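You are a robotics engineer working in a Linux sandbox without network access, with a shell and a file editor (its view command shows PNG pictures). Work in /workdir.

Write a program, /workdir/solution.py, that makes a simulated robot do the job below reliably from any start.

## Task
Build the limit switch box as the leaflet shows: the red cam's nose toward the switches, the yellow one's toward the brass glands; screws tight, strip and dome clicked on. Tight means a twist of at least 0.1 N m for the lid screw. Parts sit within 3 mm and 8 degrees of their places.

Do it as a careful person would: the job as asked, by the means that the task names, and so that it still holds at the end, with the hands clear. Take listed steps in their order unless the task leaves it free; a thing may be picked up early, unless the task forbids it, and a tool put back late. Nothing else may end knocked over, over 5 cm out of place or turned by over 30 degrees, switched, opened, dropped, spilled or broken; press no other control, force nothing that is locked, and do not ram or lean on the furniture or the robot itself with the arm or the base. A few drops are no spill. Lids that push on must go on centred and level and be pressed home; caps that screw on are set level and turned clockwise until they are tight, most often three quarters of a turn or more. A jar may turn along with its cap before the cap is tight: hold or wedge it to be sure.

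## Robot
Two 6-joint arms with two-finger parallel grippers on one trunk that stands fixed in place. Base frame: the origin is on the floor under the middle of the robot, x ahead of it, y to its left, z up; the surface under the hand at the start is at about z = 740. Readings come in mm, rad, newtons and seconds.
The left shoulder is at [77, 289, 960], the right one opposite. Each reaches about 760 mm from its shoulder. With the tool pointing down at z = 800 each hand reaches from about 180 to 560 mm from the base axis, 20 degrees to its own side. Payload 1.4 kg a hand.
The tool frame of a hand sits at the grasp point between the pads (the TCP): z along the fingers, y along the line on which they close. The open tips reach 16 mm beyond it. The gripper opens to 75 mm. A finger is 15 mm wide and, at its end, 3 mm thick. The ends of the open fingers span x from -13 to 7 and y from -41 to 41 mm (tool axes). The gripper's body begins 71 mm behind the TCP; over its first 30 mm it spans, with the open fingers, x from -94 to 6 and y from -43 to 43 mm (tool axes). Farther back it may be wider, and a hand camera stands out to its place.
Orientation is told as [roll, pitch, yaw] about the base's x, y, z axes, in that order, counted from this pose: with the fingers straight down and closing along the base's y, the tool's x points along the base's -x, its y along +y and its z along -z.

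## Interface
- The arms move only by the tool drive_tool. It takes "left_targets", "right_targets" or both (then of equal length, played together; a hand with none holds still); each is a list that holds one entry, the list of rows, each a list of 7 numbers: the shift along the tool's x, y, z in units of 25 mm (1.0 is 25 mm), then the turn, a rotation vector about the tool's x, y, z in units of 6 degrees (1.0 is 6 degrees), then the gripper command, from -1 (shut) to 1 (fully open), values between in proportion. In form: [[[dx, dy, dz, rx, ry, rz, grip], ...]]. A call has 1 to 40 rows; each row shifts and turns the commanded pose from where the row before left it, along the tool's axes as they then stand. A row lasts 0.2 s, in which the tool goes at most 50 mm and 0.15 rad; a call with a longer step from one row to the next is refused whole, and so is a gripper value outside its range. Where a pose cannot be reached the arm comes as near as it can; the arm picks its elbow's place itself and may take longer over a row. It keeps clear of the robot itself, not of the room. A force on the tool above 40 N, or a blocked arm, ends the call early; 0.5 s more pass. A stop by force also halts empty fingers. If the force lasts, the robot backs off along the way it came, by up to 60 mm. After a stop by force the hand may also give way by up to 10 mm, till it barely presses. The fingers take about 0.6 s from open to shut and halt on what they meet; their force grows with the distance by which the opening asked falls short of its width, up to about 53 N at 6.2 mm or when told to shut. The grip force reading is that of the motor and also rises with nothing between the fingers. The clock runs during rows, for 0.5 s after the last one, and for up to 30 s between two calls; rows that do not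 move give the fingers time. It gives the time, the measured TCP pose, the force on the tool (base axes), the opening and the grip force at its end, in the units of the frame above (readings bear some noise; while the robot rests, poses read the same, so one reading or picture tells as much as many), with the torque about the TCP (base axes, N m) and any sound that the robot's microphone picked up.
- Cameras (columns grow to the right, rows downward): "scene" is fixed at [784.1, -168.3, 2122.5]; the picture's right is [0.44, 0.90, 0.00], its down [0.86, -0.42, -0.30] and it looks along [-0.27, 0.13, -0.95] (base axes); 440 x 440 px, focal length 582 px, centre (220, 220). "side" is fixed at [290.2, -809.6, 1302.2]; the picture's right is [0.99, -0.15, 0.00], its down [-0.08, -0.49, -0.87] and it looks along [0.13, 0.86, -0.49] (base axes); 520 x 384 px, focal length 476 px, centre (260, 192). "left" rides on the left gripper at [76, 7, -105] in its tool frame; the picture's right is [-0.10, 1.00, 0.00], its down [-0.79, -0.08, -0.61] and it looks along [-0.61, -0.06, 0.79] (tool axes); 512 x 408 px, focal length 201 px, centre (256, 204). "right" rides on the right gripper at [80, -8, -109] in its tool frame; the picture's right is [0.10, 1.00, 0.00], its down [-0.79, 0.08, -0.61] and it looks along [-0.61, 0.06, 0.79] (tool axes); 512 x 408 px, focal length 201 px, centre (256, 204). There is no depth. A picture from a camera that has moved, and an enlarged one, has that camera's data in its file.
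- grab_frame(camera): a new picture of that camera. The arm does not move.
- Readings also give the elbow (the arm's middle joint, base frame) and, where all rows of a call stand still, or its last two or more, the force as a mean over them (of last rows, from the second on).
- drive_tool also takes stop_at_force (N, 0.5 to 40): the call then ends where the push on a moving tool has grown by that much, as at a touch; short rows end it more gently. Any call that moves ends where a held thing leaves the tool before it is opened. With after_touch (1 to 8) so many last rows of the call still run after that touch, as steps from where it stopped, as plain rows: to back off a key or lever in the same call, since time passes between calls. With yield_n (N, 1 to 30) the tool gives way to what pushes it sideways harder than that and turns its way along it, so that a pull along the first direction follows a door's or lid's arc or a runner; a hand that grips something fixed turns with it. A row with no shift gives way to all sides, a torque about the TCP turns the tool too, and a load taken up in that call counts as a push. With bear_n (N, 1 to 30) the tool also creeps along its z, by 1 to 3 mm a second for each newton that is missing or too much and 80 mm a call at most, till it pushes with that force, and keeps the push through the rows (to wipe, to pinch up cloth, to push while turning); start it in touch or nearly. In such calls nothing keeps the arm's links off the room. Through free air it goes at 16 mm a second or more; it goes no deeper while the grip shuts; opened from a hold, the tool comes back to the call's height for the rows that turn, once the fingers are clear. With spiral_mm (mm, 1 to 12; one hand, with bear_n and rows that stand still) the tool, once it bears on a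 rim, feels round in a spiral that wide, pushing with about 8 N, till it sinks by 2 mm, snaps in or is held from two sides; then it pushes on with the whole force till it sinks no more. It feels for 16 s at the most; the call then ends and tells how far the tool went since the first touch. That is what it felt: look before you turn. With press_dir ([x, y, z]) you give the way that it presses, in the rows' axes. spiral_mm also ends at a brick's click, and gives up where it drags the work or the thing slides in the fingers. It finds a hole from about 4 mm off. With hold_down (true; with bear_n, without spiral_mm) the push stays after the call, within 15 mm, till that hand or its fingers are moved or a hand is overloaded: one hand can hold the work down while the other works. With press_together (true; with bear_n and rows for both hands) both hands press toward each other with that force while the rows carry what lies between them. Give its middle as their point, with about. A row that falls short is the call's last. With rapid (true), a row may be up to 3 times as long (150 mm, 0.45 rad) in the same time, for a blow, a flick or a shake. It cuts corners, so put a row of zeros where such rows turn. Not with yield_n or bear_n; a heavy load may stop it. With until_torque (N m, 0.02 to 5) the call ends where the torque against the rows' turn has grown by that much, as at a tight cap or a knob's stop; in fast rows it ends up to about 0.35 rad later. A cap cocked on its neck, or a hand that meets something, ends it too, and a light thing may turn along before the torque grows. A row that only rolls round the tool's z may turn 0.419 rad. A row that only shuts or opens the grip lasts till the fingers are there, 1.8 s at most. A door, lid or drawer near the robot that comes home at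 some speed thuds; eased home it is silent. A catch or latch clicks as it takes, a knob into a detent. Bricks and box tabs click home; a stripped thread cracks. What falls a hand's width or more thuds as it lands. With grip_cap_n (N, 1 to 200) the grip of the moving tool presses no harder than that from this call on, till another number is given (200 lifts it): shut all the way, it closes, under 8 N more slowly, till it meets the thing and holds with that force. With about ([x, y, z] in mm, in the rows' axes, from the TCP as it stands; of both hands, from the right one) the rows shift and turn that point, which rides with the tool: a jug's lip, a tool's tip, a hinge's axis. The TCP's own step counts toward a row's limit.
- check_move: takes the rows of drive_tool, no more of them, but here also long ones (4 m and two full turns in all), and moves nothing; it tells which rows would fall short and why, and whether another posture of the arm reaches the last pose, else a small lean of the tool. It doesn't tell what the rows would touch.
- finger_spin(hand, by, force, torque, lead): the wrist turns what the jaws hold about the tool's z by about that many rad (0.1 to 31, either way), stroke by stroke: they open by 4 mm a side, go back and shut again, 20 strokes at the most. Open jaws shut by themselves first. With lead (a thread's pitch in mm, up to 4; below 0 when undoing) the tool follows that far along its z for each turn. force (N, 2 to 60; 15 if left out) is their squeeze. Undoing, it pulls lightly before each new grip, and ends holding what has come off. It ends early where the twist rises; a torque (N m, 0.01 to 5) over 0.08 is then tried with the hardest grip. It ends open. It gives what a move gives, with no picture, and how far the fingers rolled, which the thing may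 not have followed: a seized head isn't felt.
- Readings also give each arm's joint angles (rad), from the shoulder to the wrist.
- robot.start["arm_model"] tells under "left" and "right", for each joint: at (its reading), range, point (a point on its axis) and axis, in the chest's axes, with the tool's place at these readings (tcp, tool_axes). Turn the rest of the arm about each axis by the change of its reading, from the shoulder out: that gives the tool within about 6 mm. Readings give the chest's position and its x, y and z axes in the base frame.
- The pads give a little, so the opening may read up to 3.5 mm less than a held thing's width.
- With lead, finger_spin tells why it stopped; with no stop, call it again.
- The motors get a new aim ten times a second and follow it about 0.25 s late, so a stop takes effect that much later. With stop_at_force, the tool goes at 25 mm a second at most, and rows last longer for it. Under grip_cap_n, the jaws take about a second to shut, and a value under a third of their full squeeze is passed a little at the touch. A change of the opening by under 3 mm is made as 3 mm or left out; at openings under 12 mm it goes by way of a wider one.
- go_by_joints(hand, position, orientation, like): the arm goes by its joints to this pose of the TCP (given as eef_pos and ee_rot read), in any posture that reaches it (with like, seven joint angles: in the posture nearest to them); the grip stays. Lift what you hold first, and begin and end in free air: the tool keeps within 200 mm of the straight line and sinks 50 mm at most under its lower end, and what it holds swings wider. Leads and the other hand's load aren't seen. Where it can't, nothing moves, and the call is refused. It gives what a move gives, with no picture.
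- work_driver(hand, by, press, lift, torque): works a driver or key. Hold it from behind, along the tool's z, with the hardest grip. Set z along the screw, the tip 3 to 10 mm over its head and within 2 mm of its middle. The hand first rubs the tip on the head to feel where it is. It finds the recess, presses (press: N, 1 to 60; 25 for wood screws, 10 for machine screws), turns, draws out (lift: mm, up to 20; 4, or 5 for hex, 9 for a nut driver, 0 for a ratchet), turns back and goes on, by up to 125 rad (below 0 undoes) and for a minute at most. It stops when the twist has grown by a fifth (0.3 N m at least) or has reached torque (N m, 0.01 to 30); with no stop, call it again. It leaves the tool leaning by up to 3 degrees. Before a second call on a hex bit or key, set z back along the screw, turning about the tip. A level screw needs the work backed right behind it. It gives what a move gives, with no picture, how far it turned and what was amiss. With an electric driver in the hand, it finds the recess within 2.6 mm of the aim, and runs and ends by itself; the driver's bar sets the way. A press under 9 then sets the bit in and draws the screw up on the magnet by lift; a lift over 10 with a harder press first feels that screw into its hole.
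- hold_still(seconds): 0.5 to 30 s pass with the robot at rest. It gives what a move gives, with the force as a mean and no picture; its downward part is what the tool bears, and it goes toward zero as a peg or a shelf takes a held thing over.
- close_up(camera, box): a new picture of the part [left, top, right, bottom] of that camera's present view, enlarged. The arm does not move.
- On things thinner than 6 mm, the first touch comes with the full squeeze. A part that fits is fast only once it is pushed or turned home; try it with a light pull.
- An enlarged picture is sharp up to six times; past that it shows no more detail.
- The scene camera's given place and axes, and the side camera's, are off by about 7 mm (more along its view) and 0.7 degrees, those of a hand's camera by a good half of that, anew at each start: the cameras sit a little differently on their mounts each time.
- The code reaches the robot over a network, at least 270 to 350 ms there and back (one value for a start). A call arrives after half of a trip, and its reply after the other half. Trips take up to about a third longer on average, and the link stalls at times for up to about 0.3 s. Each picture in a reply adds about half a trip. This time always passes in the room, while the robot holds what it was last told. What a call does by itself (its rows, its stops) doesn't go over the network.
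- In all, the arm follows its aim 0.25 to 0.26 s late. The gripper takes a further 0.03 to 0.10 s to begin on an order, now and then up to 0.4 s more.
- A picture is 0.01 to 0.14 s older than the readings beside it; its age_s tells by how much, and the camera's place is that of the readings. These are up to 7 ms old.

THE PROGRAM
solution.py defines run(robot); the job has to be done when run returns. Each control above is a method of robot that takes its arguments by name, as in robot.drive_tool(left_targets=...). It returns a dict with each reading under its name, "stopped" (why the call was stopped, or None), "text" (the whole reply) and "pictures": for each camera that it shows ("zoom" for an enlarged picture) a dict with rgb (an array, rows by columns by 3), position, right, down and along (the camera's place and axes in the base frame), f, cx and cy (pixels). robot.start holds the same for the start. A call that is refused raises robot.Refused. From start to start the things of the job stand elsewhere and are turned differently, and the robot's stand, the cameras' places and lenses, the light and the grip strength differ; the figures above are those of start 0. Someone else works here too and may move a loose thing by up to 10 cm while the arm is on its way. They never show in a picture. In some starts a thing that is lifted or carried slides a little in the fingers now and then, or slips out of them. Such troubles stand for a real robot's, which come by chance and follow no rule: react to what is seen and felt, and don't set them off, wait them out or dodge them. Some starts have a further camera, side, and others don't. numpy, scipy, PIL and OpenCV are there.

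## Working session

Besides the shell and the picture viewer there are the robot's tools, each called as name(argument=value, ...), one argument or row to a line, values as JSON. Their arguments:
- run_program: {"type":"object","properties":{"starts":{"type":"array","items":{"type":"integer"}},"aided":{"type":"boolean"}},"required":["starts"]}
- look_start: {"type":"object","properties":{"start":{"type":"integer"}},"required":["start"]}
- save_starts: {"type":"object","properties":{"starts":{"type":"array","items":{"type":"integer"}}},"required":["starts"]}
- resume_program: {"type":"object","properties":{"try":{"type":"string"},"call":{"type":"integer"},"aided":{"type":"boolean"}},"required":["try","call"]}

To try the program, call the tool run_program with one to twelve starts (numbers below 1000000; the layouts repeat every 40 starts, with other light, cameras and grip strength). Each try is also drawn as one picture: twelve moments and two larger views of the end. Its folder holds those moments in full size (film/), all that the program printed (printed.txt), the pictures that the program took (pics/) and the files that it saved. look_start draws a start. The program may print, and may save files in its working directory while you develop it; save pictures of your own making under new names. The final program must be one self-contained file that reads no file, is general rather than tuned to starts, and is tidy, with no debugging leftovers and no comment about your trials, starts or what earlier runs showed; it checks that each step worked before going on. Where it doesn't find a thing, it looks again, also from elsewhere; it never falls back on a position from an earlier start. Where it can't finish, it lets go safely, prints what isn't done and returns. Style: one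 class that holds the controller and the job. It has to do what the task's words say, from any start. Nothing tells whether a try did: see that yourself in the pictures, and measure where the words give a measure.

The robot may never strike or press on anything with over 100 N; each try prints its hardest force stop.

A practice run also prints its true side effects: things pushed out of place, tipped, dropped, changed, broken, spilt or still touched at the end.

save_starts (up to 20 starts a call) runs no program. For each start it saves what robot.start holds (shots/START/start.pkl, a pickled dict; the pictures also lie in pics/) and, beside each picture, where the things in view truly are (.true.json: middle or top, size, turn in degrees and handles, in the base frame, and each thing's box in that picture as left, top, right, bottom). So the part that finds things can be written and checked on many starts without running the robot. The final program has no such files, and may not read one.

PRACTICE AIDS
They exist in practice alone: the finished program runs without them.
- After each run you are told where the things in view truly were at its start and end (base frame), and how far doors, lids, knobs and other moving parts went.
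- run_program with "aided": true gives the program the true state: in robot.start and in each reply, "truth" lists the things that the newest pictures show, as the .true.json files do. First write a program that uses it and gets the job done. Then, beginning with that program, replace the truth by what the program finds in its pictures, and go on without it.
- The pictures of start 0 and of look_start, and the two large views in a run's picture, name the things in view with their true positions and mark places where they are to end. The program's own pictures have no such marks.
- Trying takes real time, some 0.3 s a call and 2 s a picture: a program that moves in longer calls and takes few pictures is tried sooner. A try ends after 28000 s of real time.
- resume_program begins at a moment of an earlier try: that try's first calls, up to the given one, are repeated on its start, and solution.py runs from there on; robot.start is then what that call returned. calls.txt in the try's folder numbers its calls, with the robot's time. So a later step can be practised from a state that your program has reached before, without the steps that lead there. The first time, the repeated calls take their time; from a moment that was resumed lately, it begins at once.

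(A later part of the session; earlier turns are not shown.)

```bash
cd /workdir; wc -l src/*.py dev/*.py
```

```text
   380 src/a_geometry.py
   130 src/b_arm.py
   125 src/c_search.py
   186 src/d_models.py
    23 src/d_steps.py
   140 src/e_space.py
   135 src/e_tfind.py
   149 src/f_robot.py
   114 src/g_sight.py
   126 src/h_survey.py
   111 src/i_plan.py
   157 src/j_handle.py
    22 dev/cal.py
    37 dev/exp1.py
     9 dev/exp2.py
    17 dev/exp3.py
    20 dev/fake.py
    40 dev/fit_base.py
    23 dev/fit_base2.py
    31 dev/fit_big.py
    24 dev/fit_dome.py
    30 dev/fit_finger.py
    90 dev/fit_parts.py
    18 dev/fit_strip.py
    20 dev/kin1.py
    30 dev/kin2.py
    27 dev/kin3.py
    30 dev/kin4.py
    18 dev/kin5.py
   138 dev/lib.py
    32 dev/lib2.py
    80 dev/pm.py
     4 dev/pm0.py
    20 dev/t_find.py
    17 dev/t_leaf.py
    18 dev/t_plan.py
    13 dev/t_screw.py
    22 dev/t_screw2.py
    13 dev/t_screw3.py
    74 dev/tail.py
    14 dev/viz.py
  2707 total
```

```bash
cd /workdir; cat src/f_robot.py src/j_handle.py
```

```text
class Assembler:
    """Builds the limit switch box with both arms, guided by the cameras on the hands."""

    def __init__(self, robot):
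        self.robot, self.now = robot, robot.start
        chest, pictures = np.array(robot.start['chest position']), robot.start['pictures']
        self.arms = {hand: arm_geometry(robot.start['arm_model'][hand], chest) for hand in HANDS}
        self.lens = {hand: make_view(pictures[hand], camera_pose(pictures[hand])) for hand in HANDS}
        self.tints = {hand: table_tint(self.lens[hand]) for hand in HANDS}
        self.stated_mount = {hand: inverse(self.read(hand)) @ self.lens[hand]['camera'] for hand in HANDS}
        self.mount = dict(self.stated_mount)    # each camera's pose in the frame of its fingers
        self.opening = dict.fromkeys(HANDS, WIDE)
        self.things = {}                        # by name: kind, pose X, and whether it is part of the box yet
        self.load = None                        # hand, name and pose in the hand of the part being carried
        self.unseen = ANYTHING                  # room that may hold things not yet found
        self.sightings = []                     # of the base, to learn the arms' errors from
        self.parked = set()
        self.dice = np.random.default_rng(0)

    # ------------------------------------------------------------ moving

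    def read(self, hand):
        """The tool's pose as the motors read it."""
        roll, pitch, yaw = np.degrees(self.now[f'{hand}_ee_rot'])
        return pose(rot_z(yaw) @ rot_y(pitch) @ rot_x(roll) @ DOWN, self.now[f'{hand}_eef_pos'])

    def joints(self, hand):
        return backward(self.arms[hand], self.read(hand))[0]

    def tool(self, hand):
        """Where the tool truly is."""
        return true_pose(self.arms[hand], self.read(hand))

    def width(self, hand):
        return self.now[f'{hand}_grip_width']

    def drive(self, hand, q, openings=None, **options):
        """Drives through rows of motor angles. Returns why the move was stopped, if it was."""
        path = np.concatenate([[self.read(hand)], forward(self.arms[hand], q)[0]])
        openings = [self.opening[hand]] * len(q) if openings is None else openings
        rows = [np.round([*(step[:3, 3] / 25), *(np.degrees(rotvec(step)) / 6), opening / 37.5 - 1], 5).tolist()
                for step, opening in zip(inverse(path[:-1]) @ path[1:], openings)]
        self.opening[hand] = openings[-1]
        self.parked.discard(hand)
        for first in range(0, len(rows), 40):
            self.now = self.robot.drive_tool(**{f'{hand}_targets': [rows[first:first + 40]]}, **options)
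            if self.now['stopped']:
                break
        if self.load:
            self.things[self.load['name']]['X'] = self.tool(self.load['hand']) @ self.load['G']
        return self.now['stopped']

    def glide(self, hand, goal, pace=10.0, **options):
        """Moves the tool in a straight line, by pace mm a row."""
        here = self.tool(hand)
        step = gap(here, goal)
        count = int(size(step, 200) / pace) + 1
        path = np.array([nudged(here, step * (k + 1) / count) for k in range(count)])
        return self.drive(hand, motor_joints(self.arms[hand], path)[0], **options)

    def set_grip(self, hand, opening, **options):
        self.drive(hand, np.tile(self.joints(hand), (2, 1)), [min(opening, WIDE)] * 2, **options)

    def obstacles(self, but=()):
        but = [*but, self.load and self.load['name']]
        return [(thing['X'], KINDS[thing['kind']]['blocks']) for name, thing in self.things.items() if name not in but]

    def arm_balls(self, hand, q, own):
        X, links = link_balls(self.arms[hand], q + joint_errors(self.arms[hand], q))
        return np.concatenate([carried(X, own), links], -2)

    def room(self, hand, q, own=None, but=(), alone=True):
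        """The arm's clearance at rows of motor angles.

        With own, the hand's balls for work among the things, only what has been seen counts.
        """
        fixed = TRUNK
        if own is None:
            own, fixed = hand_balls(self.width(hand)), np.vstack([TRUNK, self.unseen])
            if self.load and self.load['hand'] == hand:
                blocks = KINDS[self.things[self.load['name']]['kind']]['blocks']
                own = np.vstack([carried(self.load['G'], filling(blocks)), own])
        balls = self.arm_balls(hand, q, own)
        large = balls[:, len(own) - len(GRIPPER):]
        room = np.minimum(clearance(balls, [(np.eye(4), fixed), *self.obstacles(but)]),
                          between(large[:, :16], large[:, -10:-3]) + 15)
        if not alone:
            other = HANDS[hand == 'left']
            room = np.minimum(room, between(large, self.arm_balls(other, self.joints(other), hand_balls(WIDE)[-30:])))
        return room

    def route(self, hand, goal):
        """Motor angles that lead clear of everything to the goal, close together; or None."""
        arm, ends = self.arms[hand], np.array([self.joints(hand), goal])
        places, rooms = forward(arm, ends)[0][:, :3, 3], self.room(hand, ends, alone=False)

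        def length(step):
            return np.linalg.norm(step * [500, 500, 400, 250, 200, 130], axis=-1)

        def line(a, b, pitch):
            return np.linspace(a, b, int(length(b - a) / pitch) + 2)

        def spare(q):
            away = np.linalg.norm(forward(arm, q)[0][:, None, :3, 3] - places, axis=-1)
            return self.room(hand, q, alone=False) - np.minimum((rooms - 2 + 0.2 * away).min(1), MARGIN)

        raised = np.array([motor_joints(arm, shifted(true_pose(arm, forward(arm, end)[0]), lift * UP))[0]
                           for lift in (30, 70, 120, 180) for end in ends])
        back = np.vstack([ends + lean * np.array([0, -1, 0.2, 0.8, 0, 0]) for lean in (0.15, 0.35, 0.6)])
        for strays in (0, 40, 150):
            lifted = np.vstack([raised, back])
            share = self.dice.uniform(0, 1, (strays, 1))
            a, b = lifted[self.dice.integers(len(lifted), size=(2, strays))]
            nodes = np.vstack([lifted, a + share * (b - a) + self.dice.normal(0, 0.2, (strays, 6))])
            nodes = np.clip(nodes, arm['limits'][:, 0] + 0.06, arm['limits'][:, 1] - 0.06)
            nodes = nodes[(nodes[:, 2] > arm['bend'] + 0.35) & (spare(nodes) > 0)]
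            way = shortest_way(np.vstack([ends, nodes]), length, lambda a, b: spare(line(a, b, 14)).min() > 0)
            if way is not None:
                return np.vstack([line(a, b, 7)[:-1] for a, b in zip(way, way[1:])] + [goal])
        return None

    def travel(self, hand, goal):
        """Goes to these motor angles, the slower the nearer to things. Tells whether there was a way."""
        self.park(HANDS[hand == 'left'])
        return self.follow(hand, self.route(hand, goal))

    def follow(self, hand, way):
        if way is None:
            return False
        X = forward(self.arms[hand], way)[0]
        steps = np.array([gap(a, b) for a, b in zip(X, X[1:])])
        pace = np.clip(self.room(hand, way[1:]), 10, 36)
        rows = np.cumsum(np.r_[0, np.maximum(np.linalg.norm(steps[:, :3], axis=1),
                                             np.linalg.norm(steps[:, 3:], axis=1) * 280) / pace + 1e-6])
        marks = np.linspace(0, rows[-1], int(rows[-1]) + 2)[1:]
        stopped = self.drive(hand, np.array([np.interp(marks, rows, angles) for angles in way.T]).T)
        if stopped:
            raise RuntimeError(f'the {hand} arm was stopped on its way: {stopped}')
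        return True

    def park(self, hand):
        """Takes an idle arm out to its own side."""
        if hand not in self.parked:
            goal = PARKED * [1 if hand == 'left' else -1, 1, 1, 1, 1, 1]
            if not self.follow(hand, self.route(hand, goal)):
                raise RuntimeError(f'no way to park the {hand} arm')
            self.parked.add(hand)

    # ------------------------------------------------------------ picking up and letting go

    def reach(self, hand, goal, within=0.7, pace=10.0):
        """Glides through free air to the goal, and makes up for the joints' lag."""
        for _ in range(3):
            stopped = self.glide(hand, goal, pace)
            miss = size(gap(self.tool(hand), goal), 40)
            if stopped or miss > 12:
                raise RuntimeError(f'the {hand} hand did not get where it should: {stopped}')
            if miss < within:
                break

    def watch(self, hand, name, reach):
        """Takes a new look at a part that lies on the table."""
        thing = self.things[name]
        model = model_of(thing['kind'])
        view = self.facing(self.look(hand, apply(thing['X'], model['middle']), model['radius'] + reach + 4), [name])
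        X, _, firm = track(model, thing['X'], loosened(thing['firm'], 0.2 * reach, 0.1 * reach), view, reach)
        quality = judge(thing['kind'], X, [view])[0]
        self.note('watch', name, quality, np.degrees(np.linalg.norm(gap(thing['X'], X)[3:])), gap(thing['X'], X)[:3])
        if quality < KINDS[thing['kind']]['least'] - 0.12:
            raise RuntimeError(f'the {name} is not where it was')
        thing.update(X=X, firm=firm)

    def pick(self, name, plan):
        hand, thing = plan['hand'], self.things[name]
        thing['X'] = thing['X'] @ plan['twin']

        def above(rise):
            tool = thing['X'] @ plan['tool']
            return shifted(tool, rise * way_out(tool))

        if not self.travel(hand, motor_joints(self.arms[hand], above(HOVER))[0]):
            raise RuntimeError(f'no way to the {name}')
        self.set_grip(hand, plan['width'] + 11)
        self.watch(hand, name, 12)
        for rise in (30, 9):
            self.reach(hand, above(rise), 1.5)
            self.watch(hand, name, 4)
        self.reach(hand, above(0), pace=4)
        self.set_grip(hand, 0, grip_cap_n=KINDS[thing['kind']]['squeeze'])
        self.note('grip', name, self.width(hand), plan['width'], self.now[f'{hand}_grip_force'], gap(self.tool(hand), above(0))[:3])
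        if not -4.5 < self.width(hand) - plan['width'] < 2:
            raise RuntimeError(f'the fingers missed the {name}')
        self.load = dict(hand=hand, name=name, G=inverse(plan['tool']), width=self.width(hand))
        self.glide(hand, shifted(self.tool(hand), 12 * UP), 4)
        self.reach(hand, shifted(self.tool(hand), (HOVER - 12) * UP), 5, 15)
        self.watch_load()

    def watch_load(self):
        """Sees how the part sits in the fingers. Returns the view."""
        hand, name = self.load['hand'], self.load['name']
        kind_ = self.things[name]['kind']
        model = model_of(kind_)
        view = self.look(hand, apply(self.things[name]['X'], model['middle']), model['radius'] + 12)
        before = view['tool'] @ self.load['G']
        X = track(model, before, firmness([3, 0.7, 3], [2, 8, 2], view['tool'][:3, :3]), self.facing(view, [name]), 5)[0]
        quality = judge(kind_, X, [self.facing(view, [name])])[0]
        self.note('load', name, quality, gap(self.load['G'], inverse(view['tool']) @ X) * [1, 1, 1, 57, 57, 57])
        if quality > KINDS[kind_]['least'] - 0.15:
            self.load['G'], self.things[name]['X'] = inverse(view['tool']) @ X, X
        return view

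    def let_go(self, width, rise):
        """Opens the fingers a little, and draws them up from the part."""
        hand, self.load = self.load['hand'], None
        self.set_grip(hand, width + 7)
        tool = self.tool(hand)
        self.glide(hand, shifted(tool, 14 * way_out(tool)), 4)
        self.reach(hand, shifted(tool, rise * way_out(tool)), 5, 15)

    def put_down(self, name, plan):
        """Sets the part down on a free spot."""
        hand = plan['hand']
        if not self.travel(hand, motor_joints(self.arms[hand], shifted(plan['put'] @ inverse(self.load['G']), HOVER * UP))[0]):
            raise RuntimeError(f'no way to put the {name} down')
        self.watch_load()
        tool = plan['put'] @ inverse(self.load['G'])
        self.reach(hand, shifted(tool, 8 * UP), 1.5)
        self.lower(hand, 13)
        self.let_go(plan['width'], HOVER)

    def lower(self, hand, depth):
        """Lowers the hand by up to depth mm, till it meets something. Returns how far it went."""
        start = self.tool(hand)
        for asked in np.arange(2, depth + 1, 2):
            self.glide(hand, shifted(self.tool(hand), -2 * UP))
            gone = start[2, 3] - self.tool(hand)[2, 3]
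            self.note('lower', asked, gone, self.now[f'{hand}_ft_force'])
            if asked - gone > 2.8:
                self.glide(hand, shifted(self.tool(hand), (asked - gone - 0.5) * UP))
                break
        return gone

    # ------------------------------------------------------------ fitting a part

    def fitted(self):
        return ['base', *(name for name, thing in self.things.items() if 'seat' in thing)]

    def move_box(self, X):
        self.things['base']['X'] = X
        for name in self.fitted()[1:]:
            self.things[name]['X'] = X @ self.things[name]['seat']

    def watch_box(self, hand, reach, *more):
        """Takes a new look at the box as far as it is built."""
        before, names = self.things['base']['X'], self.fitted()
        model = box_model(tuple((self.things[name]['kind'], *self.things[name]['seat'].ravel()) for name in names[1:]))
        views = [self.facing(view, names) for view in (self.look(hand, apply(before, 55 * UP), 92 + reach), *more)]
        prior = before, firmness(0.4 * reach, 0.15 * reach)
        X, score, H = best_fit(model, [before], views, reach, 0.25, prior, 3 if reach > 4 else 0)
        self.note('box', score, gap(before, X) * [1, 1, 1, 57, 57, 57], np.sqrt(np.diag(np.linalg.inv(H + prior[1])))[:3])
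        if score > 0.3:
            self.move_box(X)
        return score > 0.3

    def offset(self, name, seat, reach=3):
        """Looks how far the part in the hand is from its seat: a shift and a turn, in the box's axes."""
        self.watch_box(self.load['hand'], reach, self.watch_load())
        off = gap(seat, inverse(self.things['base']['X']) @ self.things[name]['X'])
        self.note('OFFSET', off * [1, 1, 1, 57, 57, 57], self.now[f"{self.load['hand']}_ft_force"])
        return off

    def over(self, seat, height):
        """The tool's pose at which the part in the hand is this high above its seat."""
        return self.things['base']['X'] @ shifted(seat, height * UP) @ inverse(self.load['G'])

    def align(self, name, seat, height):
        hand = self.load['hand']
        for _ in range(8):
            self.glide(hand, self.over(seat, height), 6)
            off = self.offset(name, seat)
            if np.hypot(*off[:2]) < 0.4 and abs(off[2] - height) < 1.2 and np.linalg.norm(off[3:]) < np.radians(1.0):
                break

    def insert(self, name, plan):
        """Brings the part over its seat and down its guides."""
        hand, step, seat = plan['hand'], STEPS[name], plan['seat']
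        if not self.travel(hand, motor_joints(self.arms[hand], self.over(seat, step['clear'] + 30))[0]):
            raise RuntimeError(f'no way to the seat of the {name}')
        self.offset(name, seat, 8)
        self.reach(hand, self.over(seat, step['clear'] + 10), 1.5)
        self.offset(name, seat)
        for _ in range(4):
            self.align(name, seat, step['entry'] + 3)
            height = max(step['entry'] - 5, 0)
            for _ in range(10):
                self.glide(hand, self.over(seat, height - 0.5), 3)
                found = self.offset(name, seat)[2]
                if found > height + 2.5 or found < 1.2:
                    break
                height = max(found - 16, 0)
            if found < 2.5 or step['click']:
                return
            self.glide(hand, shifted(self.tool(hand), (found - height) * UP))
        raise RuntimeError(f'the {name} did not go down')
```

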